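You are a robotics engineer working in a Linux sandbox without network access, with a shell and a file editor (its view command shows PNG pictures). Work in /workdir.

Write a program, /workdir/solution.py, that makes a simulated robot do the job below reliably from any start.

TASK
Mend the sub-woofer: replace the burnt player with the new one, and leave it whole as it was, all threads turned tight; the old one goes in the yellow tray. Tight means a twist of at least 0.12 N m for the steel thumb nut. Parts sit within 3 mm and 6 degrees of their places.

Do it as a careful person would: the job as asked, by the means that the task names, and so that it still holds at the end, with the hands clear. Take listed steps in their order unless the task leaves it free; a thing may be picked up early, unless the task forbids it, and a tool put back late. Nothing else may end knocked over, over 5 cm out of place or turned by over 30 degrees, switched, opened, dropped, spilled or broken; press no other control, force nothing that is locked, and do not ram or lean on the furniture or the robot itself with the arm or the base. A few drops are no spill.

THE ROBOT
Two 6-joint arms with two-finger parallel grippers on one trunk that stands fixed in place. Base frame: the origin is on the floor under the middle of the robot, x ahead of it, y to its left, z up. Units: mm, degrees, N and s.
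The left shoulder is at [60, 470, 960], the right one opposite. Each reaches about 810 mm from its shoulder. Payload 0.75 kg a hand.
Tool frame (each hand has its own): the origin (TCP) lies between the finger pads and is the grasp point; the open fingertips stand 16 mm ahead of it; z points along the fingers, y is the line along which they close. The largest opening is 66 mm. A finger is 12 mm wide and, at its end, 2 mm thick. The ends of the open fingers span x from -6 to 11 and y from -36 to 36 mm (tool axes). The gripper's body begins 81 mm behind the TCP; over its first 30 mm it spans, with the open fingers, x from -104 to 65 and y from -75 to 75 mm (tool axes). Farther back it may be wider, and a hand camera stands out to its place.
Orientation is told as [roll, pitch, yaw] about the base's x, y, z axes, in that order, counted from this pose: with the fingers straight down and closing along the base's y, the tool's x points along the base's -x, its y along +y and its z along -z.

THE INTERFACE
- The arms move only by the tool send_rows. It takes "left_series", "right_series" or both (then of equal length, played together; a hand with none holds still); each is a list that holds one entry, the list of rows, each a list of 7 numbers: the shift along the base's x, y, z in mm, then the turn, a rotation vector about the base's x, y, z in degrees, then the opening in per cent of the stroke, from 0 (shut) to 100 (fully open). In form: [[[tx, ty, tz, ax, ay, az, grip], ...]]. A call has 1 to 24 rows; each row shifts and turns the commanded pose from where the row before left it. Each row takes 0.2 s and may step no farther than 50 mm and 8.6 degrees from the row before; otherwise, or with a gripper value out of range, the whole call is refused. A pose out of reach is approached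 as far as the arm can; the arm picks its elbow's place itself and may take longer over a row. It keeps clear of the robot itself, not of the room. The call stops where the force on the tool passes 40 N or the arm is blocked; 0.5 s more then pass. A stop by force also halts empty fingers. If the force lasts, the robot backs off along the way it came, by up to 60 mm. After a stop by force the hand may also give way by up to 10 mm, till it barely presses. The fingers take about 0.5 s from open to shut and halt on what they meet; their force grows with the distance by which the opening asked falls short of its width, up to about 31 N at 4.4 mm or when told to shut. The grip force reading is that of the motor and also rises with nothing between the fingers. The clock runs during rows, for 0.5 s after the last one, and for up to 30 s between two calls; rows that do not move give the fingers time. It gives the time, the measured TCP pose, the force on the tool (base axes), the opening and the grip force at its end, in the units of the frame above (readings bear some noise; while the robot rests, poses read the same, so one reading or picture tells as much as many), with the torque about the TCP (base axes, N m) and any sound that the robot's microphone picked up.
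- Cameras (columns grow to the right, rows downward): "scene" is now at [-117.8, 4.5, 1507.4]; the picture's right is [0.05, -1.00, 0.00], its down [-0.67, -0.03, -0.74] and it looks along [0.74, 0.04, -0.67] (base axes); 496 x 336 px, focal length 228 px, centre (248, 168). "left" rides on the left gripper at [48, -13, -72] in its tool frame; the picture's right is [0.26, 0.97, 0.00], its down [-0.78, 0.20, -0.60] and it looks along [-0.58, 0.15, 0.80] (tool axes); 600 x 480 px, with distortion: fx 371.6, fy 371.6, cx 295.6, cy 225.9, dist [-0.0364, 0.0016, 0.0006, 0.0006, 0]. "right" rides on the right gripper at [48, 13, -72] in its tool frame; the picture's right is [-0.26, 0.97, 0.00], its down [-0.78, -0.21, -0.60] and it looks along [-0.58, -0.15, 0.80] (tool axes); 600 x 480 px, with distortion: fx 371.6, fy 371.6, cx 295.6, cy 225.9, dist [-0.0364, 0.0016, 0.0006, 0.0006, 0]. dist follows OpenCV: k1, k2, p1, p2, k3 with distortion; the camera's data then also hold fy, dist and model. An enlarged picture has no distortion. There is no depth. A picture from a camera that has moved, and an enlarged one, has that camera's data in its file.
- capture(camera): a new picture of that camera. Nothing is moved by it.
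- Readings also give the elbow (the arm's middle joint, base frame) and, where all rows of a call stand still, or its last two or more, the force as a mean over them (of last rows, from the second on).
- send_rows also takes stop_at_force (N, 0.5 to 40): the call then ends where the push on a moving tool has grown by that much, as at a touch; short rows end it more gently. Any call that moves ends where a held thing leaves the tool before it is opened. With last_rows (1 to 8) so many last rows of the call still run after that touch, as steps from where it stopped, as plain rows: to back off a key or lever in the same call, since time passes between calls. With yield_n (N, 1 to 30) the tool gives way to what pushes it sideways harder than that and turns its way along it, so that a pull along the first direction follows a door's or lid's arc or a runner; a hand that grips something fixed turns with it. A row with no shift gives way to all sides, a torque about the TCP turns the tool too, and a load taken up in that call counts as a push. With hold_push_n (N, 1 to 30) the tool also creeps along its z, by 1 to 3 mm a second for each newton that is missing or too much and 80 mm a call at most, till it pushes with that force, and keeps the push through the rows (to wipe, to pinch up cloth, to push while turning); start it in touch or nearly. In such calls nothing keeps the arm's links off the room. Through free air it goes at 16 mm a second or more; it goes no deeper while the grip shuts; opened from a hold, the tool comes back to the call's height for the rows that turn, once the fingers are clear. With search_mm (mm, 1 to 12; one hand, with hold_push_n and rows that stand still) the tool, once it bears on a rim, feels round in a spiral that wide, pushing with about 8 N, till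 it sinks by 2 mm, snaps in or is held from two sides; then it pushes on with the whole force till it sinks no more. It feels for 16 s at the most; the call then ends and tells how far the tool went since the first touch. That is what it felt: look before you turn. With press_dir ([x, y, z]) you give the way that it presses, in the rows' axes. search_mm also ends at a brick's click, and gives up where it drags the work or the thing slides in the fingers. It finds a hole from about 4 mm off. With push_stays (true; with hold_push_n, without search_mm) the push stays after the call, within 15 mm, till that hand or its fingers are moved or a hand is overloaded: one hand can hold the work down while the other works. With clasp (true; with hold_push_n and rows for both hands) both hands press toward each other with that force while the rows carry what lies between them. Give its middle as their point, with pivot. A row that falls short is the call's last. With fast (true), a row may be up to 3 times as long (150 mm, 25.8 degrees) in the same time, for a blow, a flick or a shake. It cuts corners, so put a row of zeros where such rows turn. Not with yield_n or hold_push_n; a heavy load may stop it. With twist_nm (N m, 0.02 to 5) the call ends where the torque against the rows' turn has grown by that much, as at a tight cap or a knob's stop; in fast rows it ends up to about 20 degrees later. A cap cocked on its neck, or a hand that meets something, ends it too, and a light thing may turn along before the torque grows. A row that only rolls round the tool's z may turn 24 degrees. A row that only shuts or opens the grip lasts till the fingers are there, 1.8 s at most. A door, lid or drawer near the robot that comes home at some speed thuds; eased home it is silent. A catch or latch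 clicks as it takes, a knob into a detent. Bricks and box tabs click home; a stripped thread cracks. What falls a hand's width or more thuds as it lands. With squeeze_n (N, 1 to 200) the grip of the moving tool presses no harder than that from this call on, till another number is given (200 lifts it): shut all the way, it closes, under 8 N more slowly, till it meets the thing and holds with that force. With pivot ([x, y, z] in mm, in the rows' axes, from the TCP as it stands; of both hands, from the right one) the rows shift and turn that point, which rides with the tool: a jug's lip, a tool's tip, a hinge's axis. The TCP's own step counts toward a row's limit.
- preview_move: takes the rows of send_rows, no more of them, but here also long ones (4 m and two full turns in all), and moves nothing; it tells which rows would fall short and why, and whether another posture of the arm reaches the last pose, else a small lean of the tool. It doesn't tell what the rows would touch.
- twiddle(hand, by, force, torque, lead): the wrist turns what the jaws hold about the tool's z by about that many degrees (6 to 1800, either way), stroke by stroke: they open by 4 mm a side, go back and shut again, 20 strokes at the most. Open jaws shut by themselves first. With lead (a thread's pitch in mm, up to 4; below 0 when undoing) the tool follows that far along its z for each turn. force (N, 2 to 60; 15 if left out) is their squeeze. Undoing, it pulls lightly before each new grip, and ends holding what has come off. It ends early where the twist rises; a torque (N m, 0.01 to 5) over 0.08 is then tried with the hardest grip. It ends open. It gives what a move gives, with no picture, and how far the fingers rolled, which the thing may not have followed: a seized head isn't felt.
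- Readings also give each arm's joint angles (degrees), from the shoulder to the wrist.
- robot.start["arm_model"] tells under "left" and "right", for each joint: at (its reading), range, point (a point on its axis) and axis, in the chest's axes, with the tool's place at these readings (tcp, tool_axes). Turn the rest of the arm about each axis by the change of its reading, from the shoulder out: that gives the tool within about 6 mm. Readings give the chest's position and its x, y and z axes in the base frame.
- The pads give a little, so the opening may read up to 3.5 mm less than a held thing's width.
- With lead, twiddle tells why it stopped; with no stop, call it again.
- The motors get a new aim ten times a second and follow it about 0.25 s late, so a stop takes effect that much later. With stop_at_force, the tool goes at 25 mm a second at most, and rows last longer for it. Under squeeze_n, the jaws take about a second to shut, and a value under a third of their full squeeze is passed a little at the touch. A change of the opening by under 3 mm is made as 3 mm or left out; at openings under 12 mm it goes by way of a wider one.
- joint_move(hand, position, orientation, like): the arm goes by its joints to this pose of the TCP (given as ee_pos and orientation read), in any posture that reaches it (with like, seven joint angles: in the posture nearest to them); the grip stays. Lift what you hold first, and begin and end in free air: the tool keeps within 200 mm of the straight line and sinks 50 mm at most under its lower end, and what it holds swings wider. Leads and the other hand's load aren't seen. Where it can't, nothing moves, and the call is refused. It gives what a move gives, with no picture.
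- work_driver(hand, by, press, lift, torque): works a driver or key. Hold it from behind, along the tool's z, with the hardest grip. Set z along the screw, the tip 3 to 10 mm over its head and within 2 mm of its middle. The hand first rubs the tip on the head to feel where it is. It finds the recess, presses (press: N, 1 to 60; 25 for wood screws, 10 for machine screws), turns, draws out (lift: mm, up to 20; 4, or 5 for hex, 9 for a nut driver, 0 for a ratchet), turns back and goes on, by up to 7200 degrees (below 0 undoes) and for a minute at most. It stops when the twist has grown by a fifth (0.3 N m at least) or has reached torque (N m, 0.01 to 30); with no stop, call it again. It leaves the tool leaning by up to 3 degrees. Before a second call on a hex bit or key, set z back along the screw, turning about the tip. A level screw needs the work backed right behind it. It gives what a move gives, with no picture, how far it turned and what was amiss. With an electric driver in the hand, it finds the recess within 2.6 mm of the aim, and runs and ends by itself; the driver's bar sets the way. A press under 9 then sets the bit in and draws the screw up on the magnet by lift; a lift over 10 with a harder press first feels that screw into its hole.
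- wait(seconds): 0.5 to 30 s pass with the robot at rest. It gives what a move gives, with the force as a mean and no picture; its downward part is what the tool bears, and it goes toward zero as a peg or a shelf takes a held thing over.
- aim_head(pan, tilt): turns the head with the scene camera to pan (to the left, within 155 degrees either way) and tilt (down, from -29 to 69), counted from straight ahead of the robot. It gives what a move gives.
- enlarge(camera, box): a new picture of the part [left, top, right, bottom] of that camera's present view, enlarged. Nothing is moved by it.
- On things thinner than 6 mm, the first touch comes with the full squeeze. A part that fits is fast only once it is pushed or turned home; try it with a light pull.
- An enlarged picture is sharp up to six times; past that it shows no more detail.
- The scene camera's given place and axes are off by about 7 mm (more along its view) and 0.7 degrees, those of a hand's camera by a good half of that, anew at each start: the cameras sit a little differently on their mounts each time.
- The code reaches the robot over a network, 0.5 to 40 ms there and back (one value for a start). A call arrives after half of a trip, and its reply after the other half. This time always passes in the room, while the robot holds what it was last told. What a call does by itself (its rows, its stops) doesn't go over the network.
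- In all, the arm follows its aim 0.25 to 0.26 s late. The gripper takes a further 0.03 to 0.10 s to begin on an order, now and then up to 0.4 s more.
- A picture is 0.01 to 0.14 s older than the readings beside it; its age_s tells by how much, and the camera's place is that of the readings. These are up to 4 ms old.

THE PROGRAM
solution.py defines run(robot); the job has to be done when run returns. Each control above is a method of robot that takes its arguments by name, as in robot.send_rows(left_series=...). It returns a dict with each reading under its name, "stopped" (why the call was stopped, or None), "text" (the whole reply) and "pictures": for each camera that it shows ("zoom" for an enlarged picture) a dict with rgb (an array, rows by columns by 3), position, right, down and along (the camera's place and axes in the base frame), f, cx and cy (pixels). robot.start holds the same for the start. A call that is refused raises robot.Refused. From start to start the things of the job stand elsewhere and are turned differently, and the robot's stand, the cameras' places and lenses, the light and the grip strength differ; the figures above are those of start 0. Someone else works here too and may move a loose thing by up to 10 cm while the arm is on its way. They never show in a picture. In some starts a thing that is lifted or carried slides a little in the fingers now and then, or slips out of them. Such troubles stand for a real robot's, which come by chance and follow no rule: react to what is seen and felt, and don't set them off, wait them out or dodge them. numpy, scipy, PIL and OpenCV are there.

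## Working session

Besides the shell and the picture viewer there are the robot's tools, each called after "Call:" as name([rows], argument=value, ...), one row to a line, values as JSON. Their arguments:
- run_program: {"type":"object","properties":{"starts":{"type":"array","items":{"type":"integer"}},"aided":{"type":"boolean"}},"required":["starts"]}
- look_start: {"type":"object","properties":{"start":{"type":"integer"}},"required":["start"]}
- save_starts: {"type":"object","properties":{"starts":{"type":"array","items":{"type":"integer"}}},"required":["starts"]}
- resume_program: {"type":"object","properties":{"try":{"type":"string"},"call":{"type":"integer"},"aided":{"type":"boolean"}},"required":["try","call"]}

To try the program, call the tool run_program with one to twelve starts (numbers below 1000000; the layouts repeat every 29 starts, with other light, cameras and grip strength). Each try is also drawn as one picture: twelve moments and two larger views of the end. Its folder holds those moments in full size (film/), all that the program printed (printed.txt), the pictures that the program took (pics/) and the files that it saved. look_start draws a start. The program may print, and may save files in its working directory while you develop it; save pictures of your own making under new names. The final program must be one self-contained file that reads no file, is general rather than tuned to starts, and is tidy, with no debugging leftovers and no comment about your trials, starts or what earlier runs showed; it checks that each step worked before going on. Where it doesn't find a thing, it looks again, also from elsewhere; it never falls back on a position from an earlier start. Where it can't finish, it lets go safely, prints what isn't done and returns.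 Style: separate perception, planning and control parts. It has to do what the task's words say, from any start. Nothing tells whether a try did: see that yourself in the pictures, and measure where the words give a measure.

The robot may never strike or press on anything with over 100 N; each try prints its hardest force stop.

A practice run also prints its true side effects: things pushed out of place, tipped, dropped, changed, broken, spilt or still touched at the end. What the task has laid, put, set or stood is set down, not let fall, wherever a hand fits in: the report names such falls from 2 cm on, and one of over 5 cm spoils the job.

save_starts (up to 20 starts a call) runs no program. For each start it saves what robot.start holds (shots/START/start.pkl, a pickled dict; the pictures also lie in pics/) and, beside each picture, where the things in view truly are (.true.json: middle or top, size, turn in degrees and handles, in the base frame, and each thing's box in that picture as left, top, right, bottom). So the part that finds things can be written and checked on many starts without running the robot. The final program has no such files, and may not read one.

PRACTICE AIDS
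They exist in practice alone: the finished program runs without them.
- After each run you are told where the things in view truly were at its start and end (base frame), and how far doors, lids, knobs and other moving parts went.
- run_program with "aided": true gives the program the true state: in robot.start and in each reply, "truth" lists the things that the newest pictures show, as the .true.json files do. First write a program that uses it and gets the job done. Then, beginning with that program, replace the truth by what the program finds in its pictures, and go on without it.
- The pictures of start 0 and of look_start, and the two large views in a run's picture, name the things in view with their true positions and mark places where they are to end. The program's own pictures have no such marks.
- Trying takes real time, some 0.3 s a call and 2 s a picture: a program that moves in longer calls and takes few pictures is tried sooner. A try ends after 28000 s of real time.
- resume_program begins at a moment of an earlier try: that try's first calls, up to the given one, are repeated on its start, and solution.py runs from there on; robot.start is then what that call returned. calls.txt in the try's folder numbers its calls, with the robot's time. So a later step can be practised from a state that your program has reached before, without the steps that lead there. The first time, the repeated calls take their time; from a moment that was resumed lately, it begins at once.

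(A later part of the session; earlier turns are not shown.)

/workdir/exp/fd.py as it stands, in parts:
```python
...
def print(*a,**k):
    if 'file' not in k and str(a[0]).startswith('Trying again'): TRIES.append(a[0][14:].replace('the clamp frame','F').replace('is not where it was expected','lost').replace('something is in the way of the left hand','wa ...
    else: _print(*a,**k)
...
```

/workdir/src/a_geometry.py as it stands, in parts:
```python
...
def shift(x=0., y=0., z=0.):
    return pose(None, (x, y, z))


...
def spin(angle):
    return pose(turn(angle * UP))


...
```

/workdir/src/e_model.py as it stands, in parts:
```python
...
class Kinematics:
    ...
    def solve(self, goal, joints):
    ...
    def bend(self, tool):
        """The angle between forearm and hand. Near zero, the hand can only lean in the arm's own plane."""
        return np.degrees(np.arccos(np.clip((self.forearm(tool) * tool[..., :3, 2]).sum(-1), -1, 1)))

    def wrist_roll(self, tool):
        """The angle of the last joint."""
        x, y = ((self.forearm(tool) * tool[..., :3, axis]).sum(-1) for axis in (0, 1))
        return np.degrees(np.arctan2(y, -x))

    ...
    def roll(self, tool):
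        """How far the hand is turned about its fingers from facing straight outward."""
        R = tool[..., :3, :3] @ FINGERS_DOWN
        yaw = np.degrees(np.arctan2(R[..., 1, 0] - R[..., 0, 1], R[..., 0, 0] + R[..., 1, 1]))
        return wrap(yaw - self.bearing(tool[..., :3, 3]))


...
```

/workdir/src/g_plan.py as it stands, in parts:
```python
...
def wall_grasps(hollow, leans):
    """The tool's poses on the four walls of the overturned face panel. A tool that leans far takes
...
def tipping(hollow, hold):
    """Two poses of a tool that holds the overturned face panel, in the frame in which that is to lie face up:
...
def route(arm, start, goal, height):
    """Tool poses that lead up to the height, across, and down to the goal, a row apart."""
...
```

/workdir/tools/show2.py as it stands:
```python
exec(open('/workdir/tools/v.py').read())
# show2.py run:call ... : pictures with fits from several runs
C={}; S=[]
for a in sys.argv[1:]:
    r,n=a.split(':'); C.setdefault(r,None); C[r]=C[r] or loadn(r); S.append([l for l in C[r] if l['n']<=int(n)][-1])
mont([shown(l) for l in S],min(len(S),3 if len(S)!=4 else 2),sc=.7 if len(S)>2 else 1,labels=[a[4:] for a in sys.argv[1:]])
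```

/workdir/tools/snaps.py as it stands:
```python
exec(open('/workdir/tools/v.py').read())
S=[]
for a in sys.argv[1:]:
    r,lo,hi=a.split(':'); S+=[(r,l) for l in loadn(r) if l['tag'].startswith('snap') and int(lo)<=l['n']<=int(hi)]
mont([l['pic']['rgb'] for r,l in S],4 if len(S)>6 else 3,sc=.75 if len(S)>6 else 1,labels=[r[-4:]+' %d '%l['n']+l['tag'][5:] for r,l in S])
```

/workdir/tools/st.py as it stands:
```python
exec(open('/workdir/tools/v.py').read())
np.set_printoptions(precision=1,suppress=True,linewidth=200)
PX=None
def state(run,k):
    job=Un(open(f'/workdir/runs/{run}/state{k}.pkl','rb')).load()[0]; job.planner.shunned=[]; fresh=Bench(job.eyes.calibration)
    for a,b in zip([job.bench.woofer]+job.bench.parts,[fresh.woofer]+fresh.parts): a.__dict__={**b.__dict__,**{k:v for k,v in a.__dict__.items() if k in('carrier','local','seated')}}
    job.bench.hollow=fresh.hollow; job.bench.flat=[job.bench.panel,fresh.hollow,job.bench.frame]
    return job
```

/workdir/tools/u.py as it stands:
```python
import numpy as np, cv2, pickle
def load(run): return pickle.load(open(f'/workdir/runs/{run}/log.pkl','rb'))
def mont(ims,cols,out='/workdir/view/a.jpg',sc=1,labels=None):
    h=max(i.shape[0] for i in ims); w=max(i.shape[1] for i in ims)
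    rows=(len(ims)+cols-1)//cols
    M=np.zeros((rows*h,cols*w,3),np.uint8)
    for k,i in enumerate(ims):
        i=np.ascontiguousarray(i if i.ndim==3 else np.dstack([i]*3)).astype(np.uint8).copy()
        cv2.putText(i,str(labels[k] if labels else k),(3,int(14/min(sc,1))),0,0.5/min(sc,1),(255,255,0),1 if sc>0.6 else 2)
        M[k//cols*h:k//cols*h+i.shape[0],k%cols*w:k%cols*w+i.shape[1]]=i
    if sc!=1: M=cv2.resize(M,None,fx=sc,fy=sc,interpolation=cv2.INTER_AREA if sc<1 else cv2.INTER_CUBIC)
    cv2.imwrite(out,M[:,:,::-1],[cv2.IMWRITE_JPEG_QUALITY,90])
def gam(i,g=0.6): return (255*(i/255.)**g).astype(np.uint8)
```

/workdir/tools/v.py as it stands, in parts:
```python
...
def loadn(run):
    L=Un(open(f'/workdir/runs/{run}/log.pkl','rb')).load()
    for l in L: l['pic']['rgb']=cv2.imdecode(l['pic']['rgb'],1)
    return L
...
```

```bash
cd /workdir && cp old/final_069.py solution.py; cut -c1-200 /tmp/dry71.txt | grep -c . ; grep FAIL /tmp/dry71.txt | cut -c1-200; grep -n "short" runs/071_start3177/full.txt | head -5 | cut -c1-300; cat tools/r.sh; tools/r.sh 071_start3177 262 274 | cut -c1-260; sed -n 1,110p src/e_model.py
```

```text
29
55: 265  372   ! None left hand out of reach, approached as far as the arm can: row 14 (row 14: joint 5 at its end (1 is at the shoulder); short by 20.0 mm and 0.0 degrees)
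56: 265  372   ** MISHAP a move fell short ['come_down', 'follow', 'send']
57: 268  374   ! None left hand out of reach, approached as far as the arm can: row 1 (row 1: joint 5 at its end (1 is at the shoulder); short by 17.0 mm and 0.0 degrees)
58: 268  374   ** MISHAP a move fell short ['come_down', 'follow', 'send']
59: 271  376   ! None left hand out of reach, approached as far as the arm can: row 1 (row 1: joint 5 at its end (1 is at the shoulder); short by 17.0 mm and 0.0 degrees)
#!/bin/bash
awk -v a=$2 -v b=$3 '$1>=a&&$1<=b' runs/$1/rows.txt | sed -E 's/ +/ /g; s/\[ /[/g; s/ \]/]/g; s/ Tz [-.0-9]*//; s/ lag \[([^ ]+ [^ ]+ [^ ]+)[^]]*\]/ lag \1/; s/\(left hand\).*//; s/\(right hand\).*//' | cut -c1-${4:-170}
262 366.4 l 2 [0.6 -0.5 3. -0. 0.1 -0.] tip [31.2 190.3 13.6] F [-4.2 2.7 -3.] w 2.5 lag 2.1 -1.4 8.4
263 367.4 l 2 [0.9 -0.4 3. -0. 0.1 -0.] tip [32.5 189.7 17.3] F [-5.4 2.4 -1.7] w 2.5 lag 1.7 -1.2 7.7
264 368.7 l 4 [-0.1 -0.2 19.3 -0. 0.1 -0.] tip [31.1 189.9 30.2] F [2.5 0.4 -6.4] w 2.5 lag 2.7 -1.4 14.3
265 372.0 l 50 [-174.7 3.2 131.2 -115.6 -71.6 -55.5] tip [38.7 188.4 281.1] F [-1.8 0.2 -6.3] w 2.5 lag -5.9 3.2 14.1 left hand out of reach, approached as far as the arm
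268 374.2 l 37 [-174.7 3.2 -119. -115.6 -71.6 -55.5] tip [38. 187.4 281.7] F [4.2 -3. -4.8] w 2.5 lag -5.3 4.1 13.5 left hand out of reach, approached as far as the arm c
271 376.4 l 37 [-174.7 3.2 -119. -115.6 -71.6 -55.5] tip [38.2 187.4 282.5] F [8.7 -3.2 -2.2] w 2.5 lag -5.4 4.1 12.7 left hand out of reach, approached as far as the arm
274 378.7 l 37 [-174.7 3.2 -119. -115.6 -71.6 -55.5] tip [38.4 187.3 282.9] F [5.9 -1.1 -2.4] w 2.5 lag -5.6 4.2 12.3 left hand out of reach, approached as far as the arm
# ======================================================================================
# Estimation: where the hands truly are
# ======================================================================================

class Kinematics:
    """One arm as its motors read it. Joint vectors leave out the seventh, fixed joint."""
    MOVING = [0, 1, 3, 4, 5, 6]

    def __init__(self, start, side):
        model = start["arm_model"][side]
        chest = pose(np.array(start["chest axes"], float).T, start["chest position"])
        self.home = np.array(model["at"])[self.MOVING]
        self.limits = np.array(model["range"])[self.MOVING]
        self.axes = unit(np.array(model["axis"])[self.MOVING] @ chest[:3, :3].T)
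        self.points = apply(chest, np.array(model["point"])[self.MOVING])
        self.tool = chest @ pose(Rotation.from_matrix(np.array(model["tool_axes"]).T).as_matrix(), model["tcp"])
        self.shoulder, elbow, wrist = self.points[[1, 2, 4]]
        self.hand_length = norm(self.tool[:3, 3] - wrist)
        self.full_reach = norm(elbow - self.shoulder) + norm(wrist - elbow)

    def chain(self, joints):
        """The tool's pose, and each joint's axis and a point on it."""
        T, axes, points = np.eye(4), [], []
        for axis, point, angle in zip(self.axes, self.points, joints - self.home):
            axes.append(T[:3, :3] @ axis)
            points.append(apply(T, point))
            R = turn(axis * angle)
            T = T @ pose(R, point - R @ point)
        return T @ self.tool, np.array(axes), np.array(points)

    def jacobian(self, joints):
        tool, axes, points = self.chain(joints)
        return np.r_[np.radians(np.cross(axes, tool[:3, 3] - points)).T, axes.T]

    def solve(self, goal, joints):
        for _ in range(40):
            error = gap(goal, self.chain(joints)[0])
            if norm(error) < .01:
                break
            J = self.jacobian(joints)
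            step = np.linalg.solve(J.T @ J + 1e-3 * np.eye(6), J.T @ error)
            joints = joints + step / max(1, np.abs(step).max() / 12)
        return joints

    def wrist(self, tool):
        return tool[..., :3, 3] - self.hand_length * tool[..., :3, 2]

    def slack(self, tool):
        """How much farther from the shoulder the wrist could still go."""
        return self.full_reach - np.linalg.norm(self.wrist(tool) - self.shoulder, axis=-1)

    def forearm(self, tool):
        way = self.wrist(tool) - self.shoulder
        reach = np.linalg.norm(way, axis=-1, keepdims=True)
        pitch = np.arcsin(way[..., 2:] / reach) - np.arccos(np.minimum(reach / self.full_reach, 1))
        return np.cos(pitch) * self.outward(self.wrist(tool)) + np.sin(pitch) * UP

    def bend(self, tool):
        """The angle between forearm and hand. Near zero, the hand can only lean in the arm's own plane."""
        return np.degrees(np.arccos(np.clip((self.forearm(tool) * tool[..., :3, 2]).sum(-1), -1, 1)))

    def wrist_roll(self, tool):
        """The angle of the last joint."""
        x, y = ((self.forearm(tool) * tool[..., :3, axis]).sum(-1) for axis in (0, 1))
        return np.degrees(np.arctan2(y, -x))

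    def outward(self, place):
        return unit((place - self.shoulder) * (1, 1, 0))

    def bearing(self, place):
        away = place - self.shoulder
        return np.degrees(np.arctan2(away[..., 1], away[..., 0]))

    def roll(self, tool):
        """How far the hand is turned about its fingers from facing straight outward."""
        R = tool[..., :3, :3] @ FINGERS_DOWN
        yaw = np.degrees(np.arctan2(R[..., 1, 0] - R[..., 0, 1], R[..., 0, 0] + R[..., 1, 1]))
        return wrap(yaw - self.bearing(tool[..., :3, 3]))


class Calibration:
    """A Kalman filter over both arms' errors and the sub-woofer's place, fed by the hand cameras.

    For each arm: six joint offsets, three sags under gravity, the foot's and the camera's mount.
    For the sub-woofer: x, y, z and heading."""
    ARM_SPREAD = np.r_[1.2, 1, 1.2, 3, 3, 3, .5, .5, .5, 1.5, 1.5, 2, .2, .2, .1, .4, .4, .4, .15, .15, .15]
    NOISE = np.r_[.25, .25, .25, .07, .07, .07]

    def __init__(self, arms, box):
        size = len(self.ARM_SPREAD)
        self.arms = arms
        self.part = {"left": slice(0, size), "right": slice(size, 2 * size)}
        self.state = np.r_[np.zeros(2 * size), box[:3, 3], heading(box)]
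        self.covariance = np.diag(np.r_[self.ARM_SPREAD, self.ARM_SPREAD, 15, 15, 15, 3] ** 2)
        self.mounts = {}

    def box(self, state=None):
        x, y, z, angle = (self.state if state is None else state)[-4:]
        return shift(x, y, z) @ spin(angle)

    def move_box(self, box):
        self.state[[-4, -3, -1]] = *box[:2, 3], heading(box)
        self.doubt_box(10, 5)

    def doubt_box(self, distance, angle):
        self.covariance[-4:, -4:] += np.diag(np.square([distance, distance, 0, angle]))

    def tool(self, side, read, joints, state=None):
        """The true pose of a tool that reads as given."""
        errors, arm = (self.state if state is None else state)[self.part[side]], self.arms[side]
```

```bash
cd /workdir && sed -n 1,300p src/g_plan.py
```

```text
# ======================================================================================
# Planning
# ======================================================================================

CRUISE = 180.  # the height over the table that fingers and loads keep on their way
LEAST_SLACK, EASY_SLACK = 16., 55.  # an arm that is nearly stretched moves in jerks and misreads forces
STAND_FRONT = 256.  # the x behind which a lowered gripper meets the robot's own stand
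LEANS = np.arange(-50, 51, 10)
PANEL_CENTROID = 25.  # how high over its rim the face panel's weight acts
FIT_FORCE, CABINET_WEIGHT = 25., 17.  # N
NUT_RESTS = [(-70., 3.), (-20., 3.)]  # where the nuts and the clamp frame wait in the open cabinet
FRAME_RESTS = np.array([shift(*PORT, TUBE_TOP) @ spin(angle) for angle in (0, 180)])


class Relief:
    """A map of heights over the table, to tell where hands and parts have room."""

    def __init__(self, bench, but=None, booked=()):
        self.table = bench.table
        self.heights = bench.ground.copy()
        for shape, T in [(thing.shape, thing.pose) for thing in bench.resting(but)] + list(booked):
            for corners in shape.corners:
                corners, patch = apply(T, corners), np.zeros_like(self.heights)
                cv2.fillConvexPoly(patch, cv2.convexHull(map_cells(corners)), corners[:, 2].max() - self.table)
                np.maximum(self.heights, patch, out=self.heights)
        self._grown = {0: self.heights}

    def top(self, points, margin=0):
        """The greatest height within the margin of each point."""
        if margin not in self._grown:
            self._grown[margin] = cv2.dilate(self.heights, disc(margin))
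        cells = map_cells(points)
        return self._grown[margin][cells[..., 1], cells[..., 0]]

    def has_room(self, part, poses, margin, level=0.):
        outline = grid(*[np.linspace(-half, half, int(half / 5) + 2) for half in part.half], [0])
        if not part.period:
            outline, margin = np.zeros((1, 3)), margin + part.half[0]
        heights = self.top(spread_out(poses, outline), margin)
        return (np.abs(heights - level) < 1).all(-1)

    def clears(self, arm, tools, opening, margin):
        """Which of the tool poses leave fingers, gripper and forearm clear of everything."""
        fingers, body = hand_points(opening)
        wrist = arm.wrist(tools)[:, None]
        forearm = wrist + unit(arm.shoulder - wrist) * np.arange(0, 241, 40)[:, None]
        free = np.ones(len(tools), bool)
        for points, around, above in ((spread_out(tools, fingers), margin / 5, -4),
                                      (spread_out(tools, body), margin, 6), (forearm, 35, 35)):
            free &= (points[..., 2] - self.table - self.top(points, around) > above).all(-1)
        return free


def hand_points(opening):
    """Points on the fingers, and on the rail, the cameras and the wrist behind them (tool frame)."""
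    fingers = np.array([(x, side * (opening / 2 + y), TIP - h)
                        for h in (0, 6, 13, 21, 30, 42, 55, 70, 85) for side in (-1, 1)
                        for x, y in ((-2.6 - .36 * h, 0), (7.2 + .2 * h, 0), (7.2 + .2 * h, 2 + .44 * h))])
    return fingers, np.r_[grid((-32, 0, 32), np.linspace(-75, 75, 9), (-81, -105)),
                          grid((-16, 16), np.linspace(-1, 1, 7) * (opening / 2 + 42), [-68]),
                          grid((-104, -85, -66, -48, 48, 65), (-28, 0, 28), (-81, -105, -130)),
                          grid((-36, 36), (-36, 36), (-130, -160, -190, -225))]


def spread_out(poses, points):
    return np.einsum("nij,pj->npi", poses[:, :3, :3], points, optimize=True) + poses[:, None, :3, 3]


def grasps(part, leans=(0,), slides=(0,), rocks=(0,)):
    """The tool's poses on a part, and how much of a makeshift each is. The tool may lean
    about the closing line, be slid along the part, and be rocked about the part's length."""
    choices, poses = grid(part.closings, leans, slides, rocks), []
    for closing, lean, slide, rock in choices:
        rise = 4 * np.cos(np.radians(lean)) + 5 * abs(np.sin(np.radians(lean)))
        deeper = np.radians(abs(rock)) * part.width / 2
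        poses.append(shift(*part.hold + (slide, 0, rise)) @ pose(turn((rock, 0, 0))) @ spin(closing)
                     @ pose(FINGERS_DOWN @ turn((0, lean, 0))) @ shift(-1.5, 0, 4 - TIP + deeper))
    return np.array(poses), np.abs(choices[:, 1:]) @ (1, 1, 2)


def wall_grasps(hollow, leans):
    """The tool's poses on the four walls of the overturned face panel. A tool that leans far takes
    a wall near the corner, so that the next wall can't catch behind the fingers' roots."""
    x, y = hollow.half - 1
    walls = (shift(y=y), x), (shift(y=-y), x), (shift(x) @ spin(90), y), (shift(-x) @ spin(90), y)
    holds = [wall @ shift(np.round(hold[0, 2]) * (48 - half)) @ hold for wall, half in walls for hold in grasps(hollow, leans)[0]]
    return np.array(holds), np.zeros(len(holds))


def tipping(hollow, hold):
    """Two poses of a tool that holds the overturned face panel, in the frame in which that is to lie face up:
    where it has stood the panel on one edge, past its balance, and where it has drawn out and let the other edge down."""
    tool = OVERTURN @ hold
    way = unit(tool[:3, 2] * (1, 1, 0))
    half, axis = np.abs(way[:2]) @ hollow.half, np.cross(UP, way)
    balance = np.degrees(np.arctan2(half, PANEL_CENTROID))
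    stood = shift(*half * way) @ pose(turn((balance - 11) * axis)) @ shift(*-half * way) @ tool
    return stood, moved(stood, np.r_[-(half + 35 + stood[:3, 3] @ way) * way + (62 - stood[2, 3]) * UP, 25 * axis])


def within_reach(arm, tool, spare=8.):
    """The tool's pose, leaned about the fingertips as far as the arm needs to get there."""
    tip = shift(*apply(tool, TIP * UP))
    lean = tip @ pose(turn(.5 * np.cross(arm.outward(tip[:3, 3]), UP))) @ inv(tip)
    for _ in range(140):
        if arm.slack(tool) >= spare:
            break
        tool = lean @ tool
    return tool


def leaning(arm, place, roll, lean, aside=0.):
    """The turn of a tool at a place: rolled from facing outward, then leaned outward or aside from that."""
    axis = turn(aside * UP) @ np.cross(arm.outward(place), UP)
    return turn(lean * axis) @ turn((arm.bearing(place) + roll) * UP) @ FINGERS_DOWN


def viewpoint(arm, mount, target, distance, roll=0., lean=0.):
    """A tool pose from which the hand's camera has the target in plain view."""
    sight = mount[:3, :3] @ unit((0, -.24, 1))
    for lean in np.arange(lean, 75, 2):
        R = leaning(arm, target, roll, lean)
        tool = pose(R, target - R @ (mount[:3, 3] + distance * sight))
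        if arm.slack(tool) > 20:
            break
    return tool


def route(arm, start, goal, height):
    """Tool poses that lead up to the height, across, and down to the goal, a row apart."""
    def describe(tool):
        lean = turn(-arm.bearing(tool[:3, 3]) * UP) @ np.cross(-UP, tool[:3, 2])
        return np.r_[tool[:3, 3], unit(lean) * (180 - tilt(tool)), arm.roll(tool)]

    def build(state):
        return pose(turn(arm.bearing(state[:3]) * UP) @ turn(state[3:6]) @ turn(state[6] * UP) @ FINGERS_DOWN, state[:3])

    corners = np.array([describe(start)] * 2 + [describe(goal)] * 2)
    corners[1:3, 2] = np.maximum(corners[1:3, 2], height)
    poses = []
    for here, there, pace in zip(corners, corners[1:], (20, 44, 20)):
        change = there - here
        swing = 10 * max(norm(gap(build(here + change * (share + .1)), build(here + change * share))[3:])
                         for share in (0, .45, .9))
        count = int(np.ceil(max(norm(change[:3]) / pace, swing / 8) - .01))
        poses += [within_reach(arm, build(here + change * (k + 1) / count)) for k in range(count)]
        poses += poses[-1:]
    return poses


class Leg:
    """One pick and place: which arm takes the part, as standing how, by which grasp, to where."""

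    def __init__(self, side, stance, grasp, makeshift, target, last):
        self.side, self.stance, self.grasp, self.makeshift = side, stance, grasp, makeshift
        self.target, self.last = target, last


class Planner:
    def __init__(self, bench, arms):
        self.bench, self.arms = bench, arms
        self.sides = list(arms)
        self.worker = None  # the arm that takes the sub-woofer apart
        self.booked = {}  # the parking place of each part
        self.shunned = []  # tool poses at which a grasp has failed

    def costs(self, part, poses, choice, relief, spare=0.):
        """What it costs to hold a part at each pose, by arm and grasp; infinite where it can't be."""
        holds, makeshift = choice
        tools = np.asarray(poses).reshape(-1, 1, 4, 4) @ holds
        raised = tools.copy()
        raised[..., 2, 3] = np.minimum(tools[..., 2, 3] + 100, relief.table + CRUISE + 2 * TIP)
        alike = [np.abs(tools - tool)[..., :3, :] < (.1, .1, .1, 8) for tool in self.shunned]
        failures = sum(same.all((-1, -2)) + .6 * same[..., 3].all(-1) for same in alike)
        costs = np.full((len(tools), len(self.arms), len(holds)), np.inf)
        for index, arm in enumerate(self.arms.values()):
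            roll, slack = np.abs(arm.roll(tools)), arm.slack(shift(z=part.depth + 15) @ tools)
            near = np.linalg.norm((arm.wrist(tools) - arm.shoulder)[..., :2], axis=-1)
            fine = (slack > LEAST_SLACK + spare) & (roll < 135 - spare) & (near > 215 + spare)
            fine &= tools[..., 0, 3] - 80 * tools[..., 0, 2] > STAND_FRONT + spare
            fine &= (np.abs(arm.bend(raised) - 65) < 45 - min(spare, 0) / 2) & (np.abs(arm.wrist_roll(tools)) < 165)
            if fine.any():
                fine[fine] = relief.clears(arm, tools[fine], part.gape, 10 + spare)
            price = makeshift + (roll / 30) ** 2 + np.maximum(EASY_SLACK - slack, 0) + 50 * failures
            costs[:, index] = np.where(fine, price, np.inf)
        return costs

    def stances(self, part):
        """Turns of a part that don't matter, or that the closing fingers will give it, and their costs."""
        if part.seated:
            return [(np.eye(4), 0)]
        if not part.period:
            return [(spin(angle), 25 * bool(angle) + abs(angle) / 3) for angle in range(-90, 90, 15)]
        if not part.plumb:
            middle = shift(z=part.height * 2 / 3)
            return [(middle @ spin(swing) @ pose(turn((rock, 0, 0))) @ inv(middle), 8 * abs(rock) + 5 * abs(swing))
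                    for rock, swing in grid((0, -8, 8, -16, 16, -24, 24), (0, -15, 15))]
        return [(np.eye(4), 0)]

    def booked_relief(self, part):
        return Relief(self.bench, part, [(other.shape, T) for other, T in self.booked.items() if other is not part])

    def free_spots(self, part, headings, margin, pitch=15):
        """The poses on the bare table where a part has room, also from the places booked for others.
        The clamp frame has its rest in the open cabinet as well."""
        relief = self.booked_relief(part)
        places = grid(np.arange(*MAP_X, pitch), np.arange(*MAP_Y, pitch), [self.bench.table])
        places = places[relief.top(places, margin) == 0]
        poses = np.array([shift(*place) @ spin(angle) for place in places for angle in headings]).reshape(-1, 4, 4)
        poses = poses[relief.has_room(part, poses, margin)]
        if part is self.bench.frame and not self.bench.panel.seated:
            return np.r_[poses, self.bench.woofer.pose @ FRAME_RESTS]
        return poses

    def choice(self, part, relief):
        """The grasps worth weighing for a part; the last is the one by which a hand holds it, if one does."""
        choices = [wall_grasps(part, (-20, 0, 20)) if part is self.bench.hollow else grasps(part, LEANS)]
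        if part.held:
            choices.append(([part.leg.grasp], [part.leg.makeshift]))
        elif part is self.bench.frame and not part.seated:
            more = grasps(part, LEANS, (0, -12, 12, -24, 24, -36, 36, -50, 50), (0, -8, 8, -16, 16))
            best = self.taking_costs(part, [part.pose], more, relief).min((0, 1)).argsort()[:12]
            choices.append([column[best] for column in more])
        return [np.concatenate(column) for column in zip(*choices)]

    def eased_costs(self, *question):
        return np.minimum(self.costs(*question), self.costs(*question, -6) + 60)

    def taking_costs(self, part, *question):
        """The loose clamp frame may lie among the parts on the deck; it is best taken where there is room to spare."""
        costs = self.eased_costs(part, *question)
        if part is self.bench.frame and not part.seated:
            costs += 150 * np.isinf(self.costs(part, *question, 10))
        return costs

    def leg(self, part, goals, prices=0.):
        """The first leg of the cheapest way to one of the goals, if need be by way of the table."""
        relief, goals = Relief(self.bench, part), np.reshape(goals, (-1, 4, 4))
        holds, makeshift = choice = self.choice(part, relief)
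        turns, turn_costs = map(np.array, zip(*self.stances(part)))
        take = self.taking_costs(part, part.pose @ turns, choice, relief) + turn_costs[:, None, None]
        direct = self.eased_costs(part, goals, choice, relief) + np.reshape(prices, (-1, 1, 1))
        if part.plumb:
            take[..., (makeshift > 0) & part.seated] = np.inf
            direct[..., (makeshift > 0) & any(norm(self.bench.off_seat(part, goal)[:3]) < 10 for goal in goals[:1])] = np.inf
        if part.held:
            take[:] = np.inf
            take[0, self.sides.index(part.leg.side), -1] = 0
        put, targets = direct, goals
        for bearable, margin, spare, pitch in ((120, 25, 8, 25), (500, 13, 0, 15)):
            if len(goals) and (take.min(0) + put.min(0)).min() > bearable:
                spots = self.free_spots(part, range(0, 360, 20 if part.period else 45), margin, pitch)
                stop, targets = self.costs(part, spots, choice, relief, spare), np.r_[goals, spots]
                for _ in range(2):
                    put = np.r_[direct, stop + (stop + put.min(0)).min((1, 2), keepdims=True) + 80]
        total = take.min(0) + put.min(0, initial=np.inf)
        if not np.isfinite(total.min()):
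            raise NoRoom(f"no way was found to move the {part.name}")
        arm, grasp = np.unravel_index(total.argmin(), total.shape)
        stance, target = take[:, arm, grasp].argmin(), put[:, arm, grasp].argmin()
        return Leg(self.sides[arm], turns[stance], holds[grasp], makeshift[grasp], targets[target], target < len(goals))

    def waypoints(self, part, target):
        """The wide face panel goes straight over the cabinet's edge, and is turned only above the table.
        The clamp frame goes straight across the player's side, and lengthwise only over the middle of the deck."""
        box = self.bench.woofer.pose
        near, far = sorted((inv(box) @ T for T in (part.pose, target)), key=lambda T: norm(T[:2, 3] - part.seat[:2, 3]))
        if part is self.bench.panel and norm(near[:2, 3]) < 30 and abs(heading(far)) > 25:
            return [box @ shift(*far[:2, 3], CRUISE)]
        if part is self.bench.frame and norm(near[:2, 3] - CRADLE) < 15 and norm(far[:2, 3] - PORT) < 15:
            return [box @ shift(y=PORT[1] - CRADLE[1]) @ near]
        return []

    def righting(self):
        """The next leg of the way by which the overturned face panel gets face up onto the bare table:
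        the last one tips it over, and one before it lays it where a leaning hand can get at it."""
        hollow, panel, box = self.bench.hollow, self.bench.panel, self.bench.woofer.pose
        self.booked.clear()
        relief, spots = Relief(self.bench, panel), self.free_spots(panel, range(0, 360, 15), 6)
        spots = spots[spots[:, 0, 3] < box[0, 3] + 90]  # the cabinet may hide things behind it
        holds = wall_grasps(hollow, (-47, -40, -33, 33, 40, 47))[0]
        put = sum(self.eased_costs(hollow, spots, (np.array(tools), 0), relief)
                  for tools in zip(*[tipping(hollow, hold) for hold in holds]))
        put += self.eased_costs(panel, spots, grasps(panel, LEANS), relief).min((1, 2), keepdims=True)
        put += 60 * ~relief.has_room(panel, spots, 20)[:, None, None]
        total = self.eased_costs(hollow, np.r_[[hollow.pose], spots], (holds, 0), relief) + put.min(0, initial=np.inf)
        if np.isinf(total[0].min()):
            prices = total[1:].min((1, 2))
            leg = self.leg(hollow, spots[np.isfinite(prices)], prices[np.isfinite(prices)] / 4)
            leg.last = False
            return leg
        arm, grasp = np.unravel_index(total[0].argmin(), total[0].shape)
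        return Leg(self.sides[arm], np.eye(4), holds[grasp], 0, spots[put[:, arm, grasp].argmin()], True)

    def deepened(self, arm, part, hold):
        """A grasp that goes past the underside of the thin clamp frame, as far as there is room."""
        if part is not self.bench.frame:
            return hold
        holds = np.array([hold @ shift(z=depth) for depth in (4.5, 2, 0)])
        free = Relief(self.bench, part).clears(arm, shift(z=-3) @ part.pose @ holds[:-1], part.gape, 4)
```

```bash
cd /workdir && cat src/k_job.py; sed -n 1,125p src/j_skills.py
```

```text
# ======================================================================================
# The job
# ======================================================================================

ATTEMPTS = 10


class Job:
    def __init__(self, robot):
        arms = {side: Kinematics(robot.start, side) for side in ("left", "right")}
        calibration = Calibration(arms, shift(z=TABLE_GUESS))
        self.bench = Bench(calibration)
        self.hands = {side: Hand(robot, side, calibration) for side in arms}
        self.eyes = Eyes(robot, self.bench, self.hands, calibration)
        self.planner = Planner(self.bench, arms)
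        self.skills = Skills(self.bench, self.hands, self.eyes, self.planner)
        self.home = None

    def steps(self):
        bench = self.bench
        first, second = bench.nuts
        return [("find the things", self.survey, ()),
                ("bring the sub-woofer within reach", self.make_room, ()),
                *[(f"pull off {knob.name}", self.park, (knob,)) for knob in bench.knobs],
                ("lift off the face panel", self.park, (bench.panel,)),
                *[(f"undo {nut.name}", self.remove_nut, (nut, rest)) for nut, rest in zip(bench.nuts, NUT_RESTS)],
                ("lift off the clamp frame", self.remove_frame, ()),
                ("put the burnt player in the tray", self.discard, ()),
                ("put in the new player", self.insert, (bench.new,)),
                ("put back the clamp frame", self.insert, (bench.frame,)),
                (f"screw on {first.name}", self.screw_on, (first, False)),
                (f"screw on {second.name}", self.screw_on, (second, True)),
                *[(f"tighten {nut.name}", self.screw_on, (nut, True)) for nut in bench.nuts],
                ("press the face panel home", self.push_on, (bench.panel, (12, 0, 32))),
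                *[(f"press {knob.name} home", self.push_on, (knob, knob.height * UP)) for knob in bench.knobs],
                ("slide the sub-woofer back", self.slide_back, ())]

    def attempt(self, step, *arguments):
        """Does a step; after a mishap it backs off, looks for what has gone, and tries again."""
        trouble = None
        for _ in range(ATTEMPTS):
            try:
                if trouble:
                    print(f"Trying again: {trouble}.")
                    for hand in self.hands.values():
                        hand.withdraw()
                if isinstance(trouble, Lost):
                    self.eyes.find_again(trouble.part)
                if tilt(self.bench.panel.pose) > 90:
                    self.skills.turn_over()
                return step(*arguments)
            except Mishap as mishap:
                trouble = mishap
        raise trouble

    def give_up(self):
        """Sets down what is held, and takes the hands clear."""
        for hand in self.hands.values():
            with suppress(Mishap):
                hand.withdraw()
                if hand.load:
                    self.skills.put_aside(hand.load)
            with suppress(Mishap):
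                hand.retire()

    # ---- the steps

    def survey(self):
        self.eyes.survey()
        self.home = self.bench.woofer.pose

    def make_room(self):
        woofer = self.bench.woofer
        self.eyes.review(woofer.pose[:3, 3])
        for slack in np.linspace(EASY_SLACK, LEAST_SLACK + 12, 4):
            with suppress(NoRoom):
                place = self.unhindered(lambda: self.planner.working_place(slack))
                return self.skills.slide(place) if norm(gap(place, woofer.pose)) > 5 else None
        raise NoRoom("the sub-woofer can't be brought within reach")

    def unhindered(self, plan):
        """Books places by a plan. If only the new player stands in its way, that is moved aside."""
        new = self.bench.new
        self.planner.booked.clear()
        if new.carrier is not None:
            return plan()
        with suppress(NoRoom):
            return plan()
        place, new.local = new.local, None
        try:
            result = plan()
        finally:
            new.local = place
        spots = self.planner.free_spots(new, range(0, 360, 30), 20, 20)
        self.lay(new, None, spots, [max(350 - norm(gap(spot, self.bench.woofer.pose)[:2]), 0) / 3 for spot in spots])
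        return result

    def lay(self, part, base, places, prices=0., loosen=None):
        hand, target = self.skills.bring(part, lambda: base.pose @ np.array(places) if base else places, prices, loosen)
        self.skills.set_down(hand, base, target)
        return hand

    def park(self, part):
        """Pulls a push fit off and lays it on the table, leaving room for the face panel."""
        def book():
            return [self.planner.book(other) for other in dict.fromkeys((self.bench.panel, part))][-1]

        if not self.bench.on_table(part):
            self.eyes.review(self.unhindered(book)[:3, 3])
            self.lay(part, None, [self.unhindered(book)], loosen=self.skills.unplug)

    def remove_nut(self, nut, rest):
        places = [shift(*rest, DECK) @ spin(angle) for angle in (-90, 90)]
        self.lay(nut, self.bench.woofer, places, loosen=self.skills.unscrew)

    def remove_frame(self):
        if not self.bench.on_table(self.bench.frame):
            self.lay(self.bench.frame, self.bench.woofer, FRAME_RESTS, (0, 15))

    def discard(self):
        old, tray, angles = self.bench.old, self.bench.tray, grid((0, 180), (0, -15, 15, -30, 30))
        self.eyes.review(tray.pose[:3, 3])
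        hand = self.lay(old, tray, [shift(z=TRAY_FLOOR) @ spin(angle) for angle in angles.sum(1)], np.abs(angles[:, 1]))
        self.eyes.locate(hand, tray)
        corners = apply(inv(tray.pose) @ old.pose, np.concatenate(old.shape.corners))
        if (np.abs(corners[:, :2]) > tray.half + 5).any():
            raise Mishap("the burnt player is not in the tray")

    def insert(self, part):
        if not part.seated:
            angles = np.arange(0, 360, part.period)
            hand = self.skills.mate(part, [part.seat @ spin(angle) for angle in angles], part.depth, 2, angles / 12)
            self.skills.release(hand, self.bench.woofer)
            self.check_seat(hand, part)

    def push_on(self, part, spot):
        """Presses a push fit home: in the grip, and if that is not enough, with the fingertips on a spot."""
        with suppress(NoRoom):
            self.park(part)  # where an earlier attempt has gone wrong
        if part is self.bench.panel and not part.held:  # it hides the sub-woofer from the hand that carries it
            self.eyes.inspect(self.skills.call_hand(self.planner.worker))
        hand = self.skills.mate(part, [part.seat], part.depth, 5)
        home = hand.press(26)
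        self.skills.release(hand, self.bench.woofer)
        self.check_seat(hand, part)
        if not home and not self.skills.push_home(hand, part, spot):
            raise Mishap(f"the {part.name} does not go home")

    def check_seat(self, hand, part):
        if part is self.bench.panel:
            self.bench.seat(part)
        self.eyes.confirm(hand, part)
        error = self.bench.off_seat(part)
        aside = norm(error[:2]) + min(error[2], 0) / 2  # a slanting view mixes up height and place
        if aside > 2.5 or abs(error[2]) > 5 or part.period and abs(wrap(error[5], part.period)) > 5:
            raise Mishap(f"the {part.name} does not sit in its place")
        self.bench.seat(part)

    def screw_on(self, nut, tight):
        skills = self.skills
        if nut.seated:
            leg = self.planner.leg(nut, [nut.pose])
            hand, hold = skills.call_hand(leg.side), leg.grasp
            skills.grasp(hand, nut, spin(-STROKE_TURN / 2) @ hold)
            hand.ease()
        else:
            hand, hold = skills.start_nut(nut)
        if nut.proud:
            skills.spin_nut(hand, nut, hold, -nut.proud / THREAD_PITCH)
        if tight:
            print(f"Tightened {nut.name} to {skills.tighten(hand, nut, hold):.2f} N m.")
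        skills.let_go(hand, nut)

    def slide_back(self):
        if norm(gap(self.home, self.bench.woofer.pose)) > 15:
            self.eyes.review(self.home[:3, 3])
            self.skills.slide(self.home)
        for hand in self.hands.values():
            hand.retire()


def run(robot):
    job = Job(robot)
    steps = job.steps()
    for index, (_, step, arguments) in enumerate(steps):
        try:
            job.attempt(step, *arguments)
        except Exception as trouble:
            job.give_up()
            print(f"Stopped: {trouble}. Not done: {'; '.join(name for name, _, _ in steps[index:])}.")
            return
    print("The sub-woofer is mended.")
# ======================================================================================
# Control: handling the parts
# ======================================================================================

STROKE_TURN = 44.  # what the fingers can turn a nut by without touching the player
TIGHT = .12  # N m


class Skills:
    def __init__(self, bench, hands, eyes, planner):
        self.bench, self.hands, self.eyes, self.planner = bench, hands, eyes, planner

    def call_hand(self, side):
        for hand in self.hands.values():
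            if hand.side != side:
                hand.retire()
        return self.hands[side]

    # ---- picking and placing

    def grasp(self, hand, part, hold):
        """Shuts the fingers on a part, with the tool at `hold` in the part's frame."""
        over = max(part.height - part.hold[2], 8)
        hand.grip = 100 * part.gape / Hand.STROKE
        hand.travel(shift(z=over + 18) @ part.pose @ hold)
        if part is not self.bench.hollow:  # its walls hide its marks from a leaning hand
            self.eyes.confirm(hand, part)
        goal, across = part.pose @ self.planner.deepened(hand.arm, part, hold), 1.3 if part.period else .8
        if part.gape < part.width + 10:
            hand.settle(shift(z=over + 4) @ goal, across, 3)
            across = 2.2
        hand.settle(goal, across, 1.2)
        hand.set_grip(part.clench)
        if not -2 < hand.opening - part.width < 4:
            hand.set_grip(part.gape)
            raise Lost(part)

    def size_up(self, hand, part, hold):
        """Measures how a part that is still standing sits in the shut fingers."""
        slid = apply(inv(hand.pose) @ part.pose, part.hold) - apply(inv(hold), part.hold)
        part.gripped = self.eyes.check_load(hand, part, shift(slid[0], 0, slid[2]) @ inv(hold), standing=True)

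    def lift(self, hand, part, height):
        """Draws the grasped part straight up by a height, and takes it along."""
        if height > 0 and not hand.pull(height, 16, height + 3):
            raise Mishap(f"the {part.name} does not come off")
        if hand.opening < part.width - 4:
            raise Lost(part)
        part.place(hand.pose @ part.gripped, hand)
        hand.load = part
        hand.rise(15)

    def pick(self, hand, part, hold):
        stance = part.leg.stance
        self.planner.shunned.append(part.pose @ stance @ hold)
        self.grasp(hand, part, stance @ hold)
        part.local = part.local @ stance
        self.size_up(hand, part, hold)
        self.lift(hand, part, part.depth + 1 if part.seated else 5)
        self.planner.shunned.pop()

    def unplug(self, hand, part, hold):
        """Pulls a push fit off. If the cabinet starts to come along, the other hand holds it down."""
        self.grasp(hand, part, hold)
        self.size_up(hand, part, hold)
        start = hand.pose
        if not hand.pull(6, 34):
            with self.held_down(hand, part):
                if not hand.pull(6, 36, 6):
                    raise Mishap(f"the {part.name} does not come off")
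                hand.ease()
        self.lift(hand, part, part.depth + 1 + hand.miss(start)[2])

    @contextmanager
    def held_down(self, puller, part):
        helper = next(hand for hand in self.hands.values() if hand is not puller)
        spot = self.planner.steadying(helper.arm, part, puller.pose)
        near, far = shift(z=10) @ spot, shift(z=10) @ spot @ shift(z=-110)
        helper.grip = 0.
        helper.travel(far)
        try:
            helper.glide(near)
            helper.free_lag = gap(helper.aim, helper.read)
            if abs(helper.sink(spot)) > 5:
                raise Mishap("the sub-woofer's top was not felt")
            helper.bear_down(28)
            yield
        finally:
            helper.lift_off(near)
            helper.glide(far)
            helper.restate_aim()
            helper.grip = 100.
            helper.retire()

    def offer(self, hand, base, target, depth=0., aside=(0, 0)):
        """Lowers the load onto a target that rides on `base`; gives how high over it the load stopped."""
        part = hand.load
        relative = inv(base.pose) @ target if base else None
        hand.travel(shift(z=depth + 22) @ target @ inv(part.local),
                    [T @ inv(part.local) for T in self.planner.waypoints(part, target)])
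        part.local = self.eyes.check_load(hand, part, part.gripped)
        if base:
            if part is not self.bench.panel and base is not self.bench.tray:
                self.eyes.confirm(hand, base)
            target = base.pose @ relative
        goal = target @ inv(part.local) @ shift(*aside)
        hand.settle(shift(z=depth + 5) @ goal, .4 if depth and base is self.bench.woofer else 1.5, 2)
        return hand.sink(goal, steer_above=depth - 2)

    def mate(self, part, places, depth, play, prices=0.):
        """Lowers a part onto its mates till it is within `play` of one of its places; gives the hand."""
        woofer = self.bench.woofer
        hand, target = self.bring(part, lambda: woofer.pose @ np.array(places), prices, self.unplug)
        place = inv(woofer.pose) @ target
        for aside in ((0, 0), (0, 0), (1.5, 0), (-1.5, 0), (0, 1.2), (0, -1.2))[:4 if part.period else 6]:
            if self.offer(hand, woofer, woofer.pose @ place, depth, aside) < play:
                return hand
            hand.rise(depth + 5)
        self.put_aside(part)
        raise Mishap(f"the {part.name} does not go into its place")

    def push_home(self, hand, part, spot):
        """Presses on a spot of a part with the shut fingertips; tells whether it is home."""
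        tools = part.pose @ grasps(part)[0]
        goal = pose(tools[np.abs(hand.arm.roll(tools)).argmin(), :3, :3], apply(part.pose, spot)) @ shift(-2, 0, -TIP)
```

```bash
cd /workdir && python3 tools/snaps.py 071_start3186:250:290 071_start3161:250:290 && grep -E "snap|righting" runs/071_start3186/full.txt | cut -c1-120
```

```text
 249  360 ** righting True left E 40 [385. 350.] -165
 257  373 snap grasped w2.7 ([405.0, 387.0, 758.0], 87.0, 177)
 266  389 snap over ([400.0, 313.0, 888.0], 76.0, 62)
 279  400 snap low 2 w2.4 ([395.0, 302.0, 820.0], 99.0, 66)
 283  403 snap drawn ([393.0, 305.0, 815.0], 101.0, 62)
```

View /workdir/view/a.jpg

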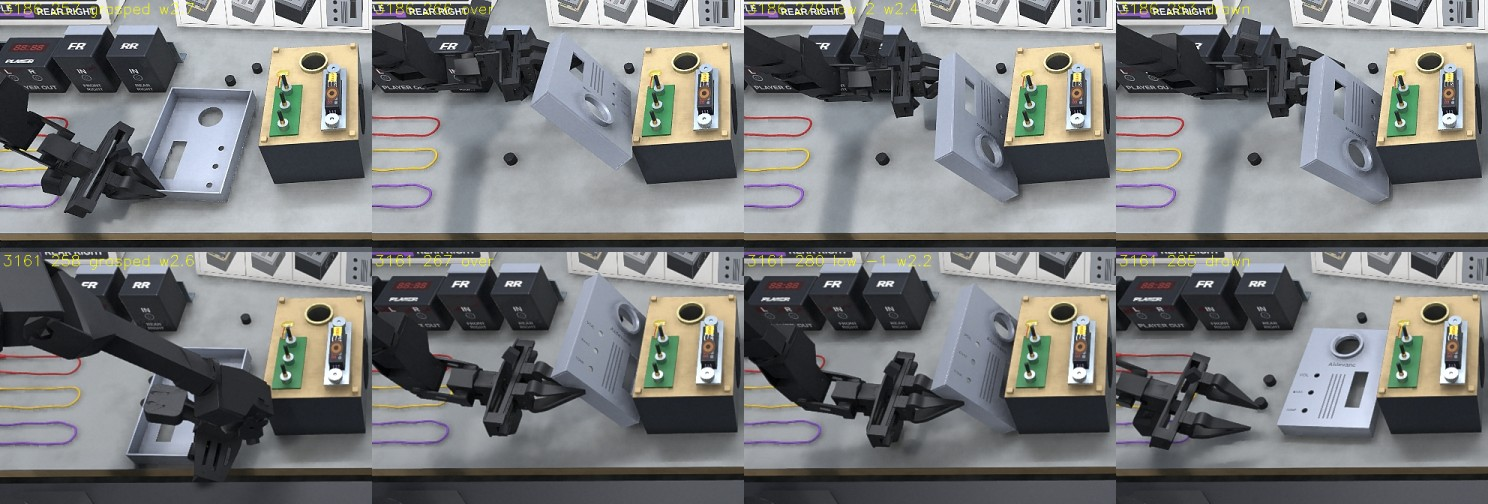

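```bash
cd /workdir && tools/r.sh 071_start3186 276 288 250; echo; tools/r.sh 071_start3161 278 288 200; awk '$1>=279&&$1<=288' runs/071_start3186/full.txt | cut -c1-250; python3 - <<'EOF'
exec(open('/workdir/tools/st.py').read())
j=state('071_start3186',5); print(j.planner.arms['left'].limits.T, j.planner.arms['left'].home)
EOF
```

```text
276 398.6 l 2 [0.7 0.5 -2.5 0.4 0.3 0.1] tip [60.2 153.3 98.4] F [-7.9 0.5 8.7] w 2.4 lag 6.4 18.1 -0.3
277 399.6 l 2 [1. 0.4 -2.5 0. 0. 0.] tip [62.7 153.9 98.3] F [-8.7 0.8 13.9] w 2.4 lag 5. 17.7 -2.8
280 401.0 l 4 [-5. -17.7 2.8 1.8 -5.6 -3.4] tip [62.5 147.4 98.7] F [-3.2 4.3 9.1] w 2.7 lag -0.5 6.5 -0.4
281 402.8 l 1 [0. 0. 0. 0. 0. 0.] tip [62.5 147.5 98.7] F [-0.8 0. 0.5] w 36.6 lag -0.5 6.4 -0.4 left hand out of reach, approached as far as the arm can: row 1 (row 1: the arm can't take that pose from this posture; short by 0.0 mm and 3.0 degrees)
284 404.9 l 8 [2. -1.5 65.4 -2.9 -2.1 -0.8] tip [60.4 135.6 151.4] F [8.4 1.8 -5.2] w 36.6 lag 3.1 16.5 13.1
287 411.8 l 25 [-195.5 24.3 112. 74.9 60.3 40.1] tip [-127.6 191.9 268.1] F [0.8 0. 1.9] w 65.7 lag 2.7 16.1 1.5

278 394.9 l 2 [0. 0. -2.5 0. 0. 0.] tip [-101.8 138.1 93.8] F [-5. 2.8 11.4] w 2.2 lag -0.2 -0.1 -4.3
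281 395.9 l 2 [0.2 0.1 4.3 -0.5 -1.7 -0.3] tip [-101.7 138. 93.7] F [-1.1 0.7 -0.5] w 2.2 lag -0.1 0.1 0.1
282 396.8 l 1 [0. 0. 0. 0. 0. 0.] tip [-101.6 138.1 93.7] F [-1.3 0.4 -0.5] w 36.3 lag -0.2 0. 0.1
283 400.2 l 14 [0. 138.7 -35.4 25. 0. -0.] tip [-100.3 280.8 51.4] F [-0.4 -0.6 -5.4] w 36.3 lag 2.4 1.4 1.8
286 402.4 l 8 [-0.5 -4.8 53.7 -2.7 -0. -0.4] tip [-95.1 277.3 105.5] F [3.8 1.2 -5.8] w 36.3 lag -2.8 -0.8 2.5
 279  400 snap low 2 w2.4 ([395.0, 302.0, 820.0], 99.0, 66)
 281  403   ! None left hand out of reach, approached as far as the arm can: row 1 (row 1: the arm can't take that pose from this posture; short by 0.0 mm and 3.0 degrees)
 281  403   ** MISHAP a move fell short ['turn_over', 'set_grip', 'send']
 283  403 snap drawn ([393.0, 305.0, 815.0], 101.0, 62)
 288  412   see face panel 0.22 False
 288  412   see overturned face panel 0.19 False
[[-175. -104.    2. -175. -105. -175.]
 [ 175.   70.  178.  175.  126.  175.]] [ 49.1  -2.   80.6  -0.  102.2  49. ]
```

```bash
cd /workdir && python3 - <<'EOF'
exec(open('/workdir/tools/v.py').read())
for r,lo,hi in (('071_start3163',376,400),('071_start3165',305,330),('071_start3183',332,385)):
    print(r,[(l['n'],l['tag']) for l in loadn(r) if lo<l['n']<hi][:16])
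EOF
```

```text
071_start3163 [(385, '16:left'), (387, '16:left'), (389, '16:left'), (392, '16:scene'), (394, '16:scene'), (396, '16:scene'), (398, '16:scene')]
071_start3165 [(312, '16:left'), (314, '16:left'), (316, '16:left'), (319, '16:scene'), (321, '16:scene'), (323, '16:scene'), (325, '16:scene'), (327, '16:scene'), (329, '16:scene')]
071_start3183 [(340, '16:left'), (342, '16:left'), (344, '16:left'), (348, '16:scene'), (350, '16:scene'), (352, '16:scene'), (354, '16:scene'), (356, '16:scene'), (358, '16:scene'), (360, '16:scene'), (362, '16:scene'), (364, '16:scene'), (366, '16:scene'), (368, '16:scene'), (370, '16:left'), (373, '16:right')]
```

```bash
cd /workdir && python3 - <<'EOF'
exec(open('/workdir/tools/st.py').read())
for r,c,hd in (('071_start3186',[385,350],-165),):
    j=state(r,5); arm=j.planner.arms['left']; b=j.bench
    for hold in wall_grasps(b.hollow,(-40,40))[0]:
        if abs(hold[1,3])>60 and abs(hold[0,3])<70: continue
        tg=shift(*c,b.table)@spin(hd)
        o=[]
        for T in tipping(b.hollow,hold):
            T=tg@T; q=arm.home.copy()
            for w in route(arm,arm.tool,T,0): q=arm.solve(w,q)
            o.append('%s q%s roll%d bend%d wr%d'%(T[:3,3].round(),q.round(),arm.roll(T),arm.bend(T),arm.wrist_roll(T)))
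        print(hold[:3,3].round(),*o,sep=' | ')
EOF
python3 tools/show2.py 071_start3163:385 071_start3163:387 071_start3163:389 071_start3165:312 071_start3165:314 071_start3165:316; awk '$1>=385&&$1<=390' runs/071_start3163/full.txt | cut -c1-100;  awk '$1>=312&&$1<=317' runs/071_start3165/full.txt | cut -c1-100
```

```text
[104. -33.  24.] | [277. 351. 839.] q[ 49.  45. 104. -27. 108. -14.] roll-46 bend108 wr14 | [313. 217. 803.] q[ 54.  51.  78. -17. 104. -17.] roll-30 bend104 wr16
[104.  35.  23.] | [292. 295. 842.] q[  -5.   34.  153.  102.   81. -187.] roll-37 bend80 wr-175 | [256. 429. 803.] q[ -37.   21.  153.   65.   57. -174.] roll-63 bend57 wr172
[104.  33.  24.] | [292. 295. 839.] q[ -5.  35. 153. 102.  81.  -7.] roll141 bend80 wr5 | [256. 429. 803.] q[-37.  21. 153.  65.  57.   6.] roll116 bend57 wr-7
[104. -35.  23.] | [277. 351. 842.] q[ 49.  44. 104. -27. 108. 166.] roll133 bend108 wr-165 | [313. 217. 803.] q[ 54.  51.  78. -17. 104. 163.] roll149 bend104 wr-163
[-104.  -33.   24.] | [478. 405. 839.] q[ 29.  61.  65. -53. 116. -41.] roll-66 bend116 wr40 | [514. 271. 803.] q[ 36.  72.  31. -35. 114. -40.] roll-51 bend126 wr51
[-104.   35.   23.] | [493. 349. 842.] q[ -10.   42.  109.   89.   78. -151.] roll-59 bend78 wr150 | [457. 483. 803.] q[ -26.   36.  110.   61.   67. -143.] roll-76 bend66 wr142
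[-104.   33.   24.] | [493. 349. 839.] q[-10.  43. 109.  89.  78.  29.] roll120 bend78 wr-29 | [457. 483. 803.] q[-26.  36. 110.  61.  67.  37.] roll103 bend66 wr-37
[-104.  -35.   23.] | [478. 405. 842.] q[ 29.  61.  65. -53. 116. 139.] roll113 bend116 wr-138 | [514. 271. 803.] q[ 36.  72.  31. -35. 114. 140.] roll128 bend126 wr-128
 385  552   see face panel 0.22 False
 385  552   see overturned face panel 0.24 False
 387  561   see face panel 0.20 False
 387  561   see overturned face panel 0.19 False
 389  572   see face panel 0.28 False
 389  572   see overturned face panel 0.22 False
 312  443   see face panel 0.16 False
 312  443   see overturned face panel 0.15 False
 314  453   see face panel 0.19 False
 314  453   see overturned face panel 0.15 False
 316  464   see face panel 0.25 False
 316  464   see overturned face panel 0.20 False
```

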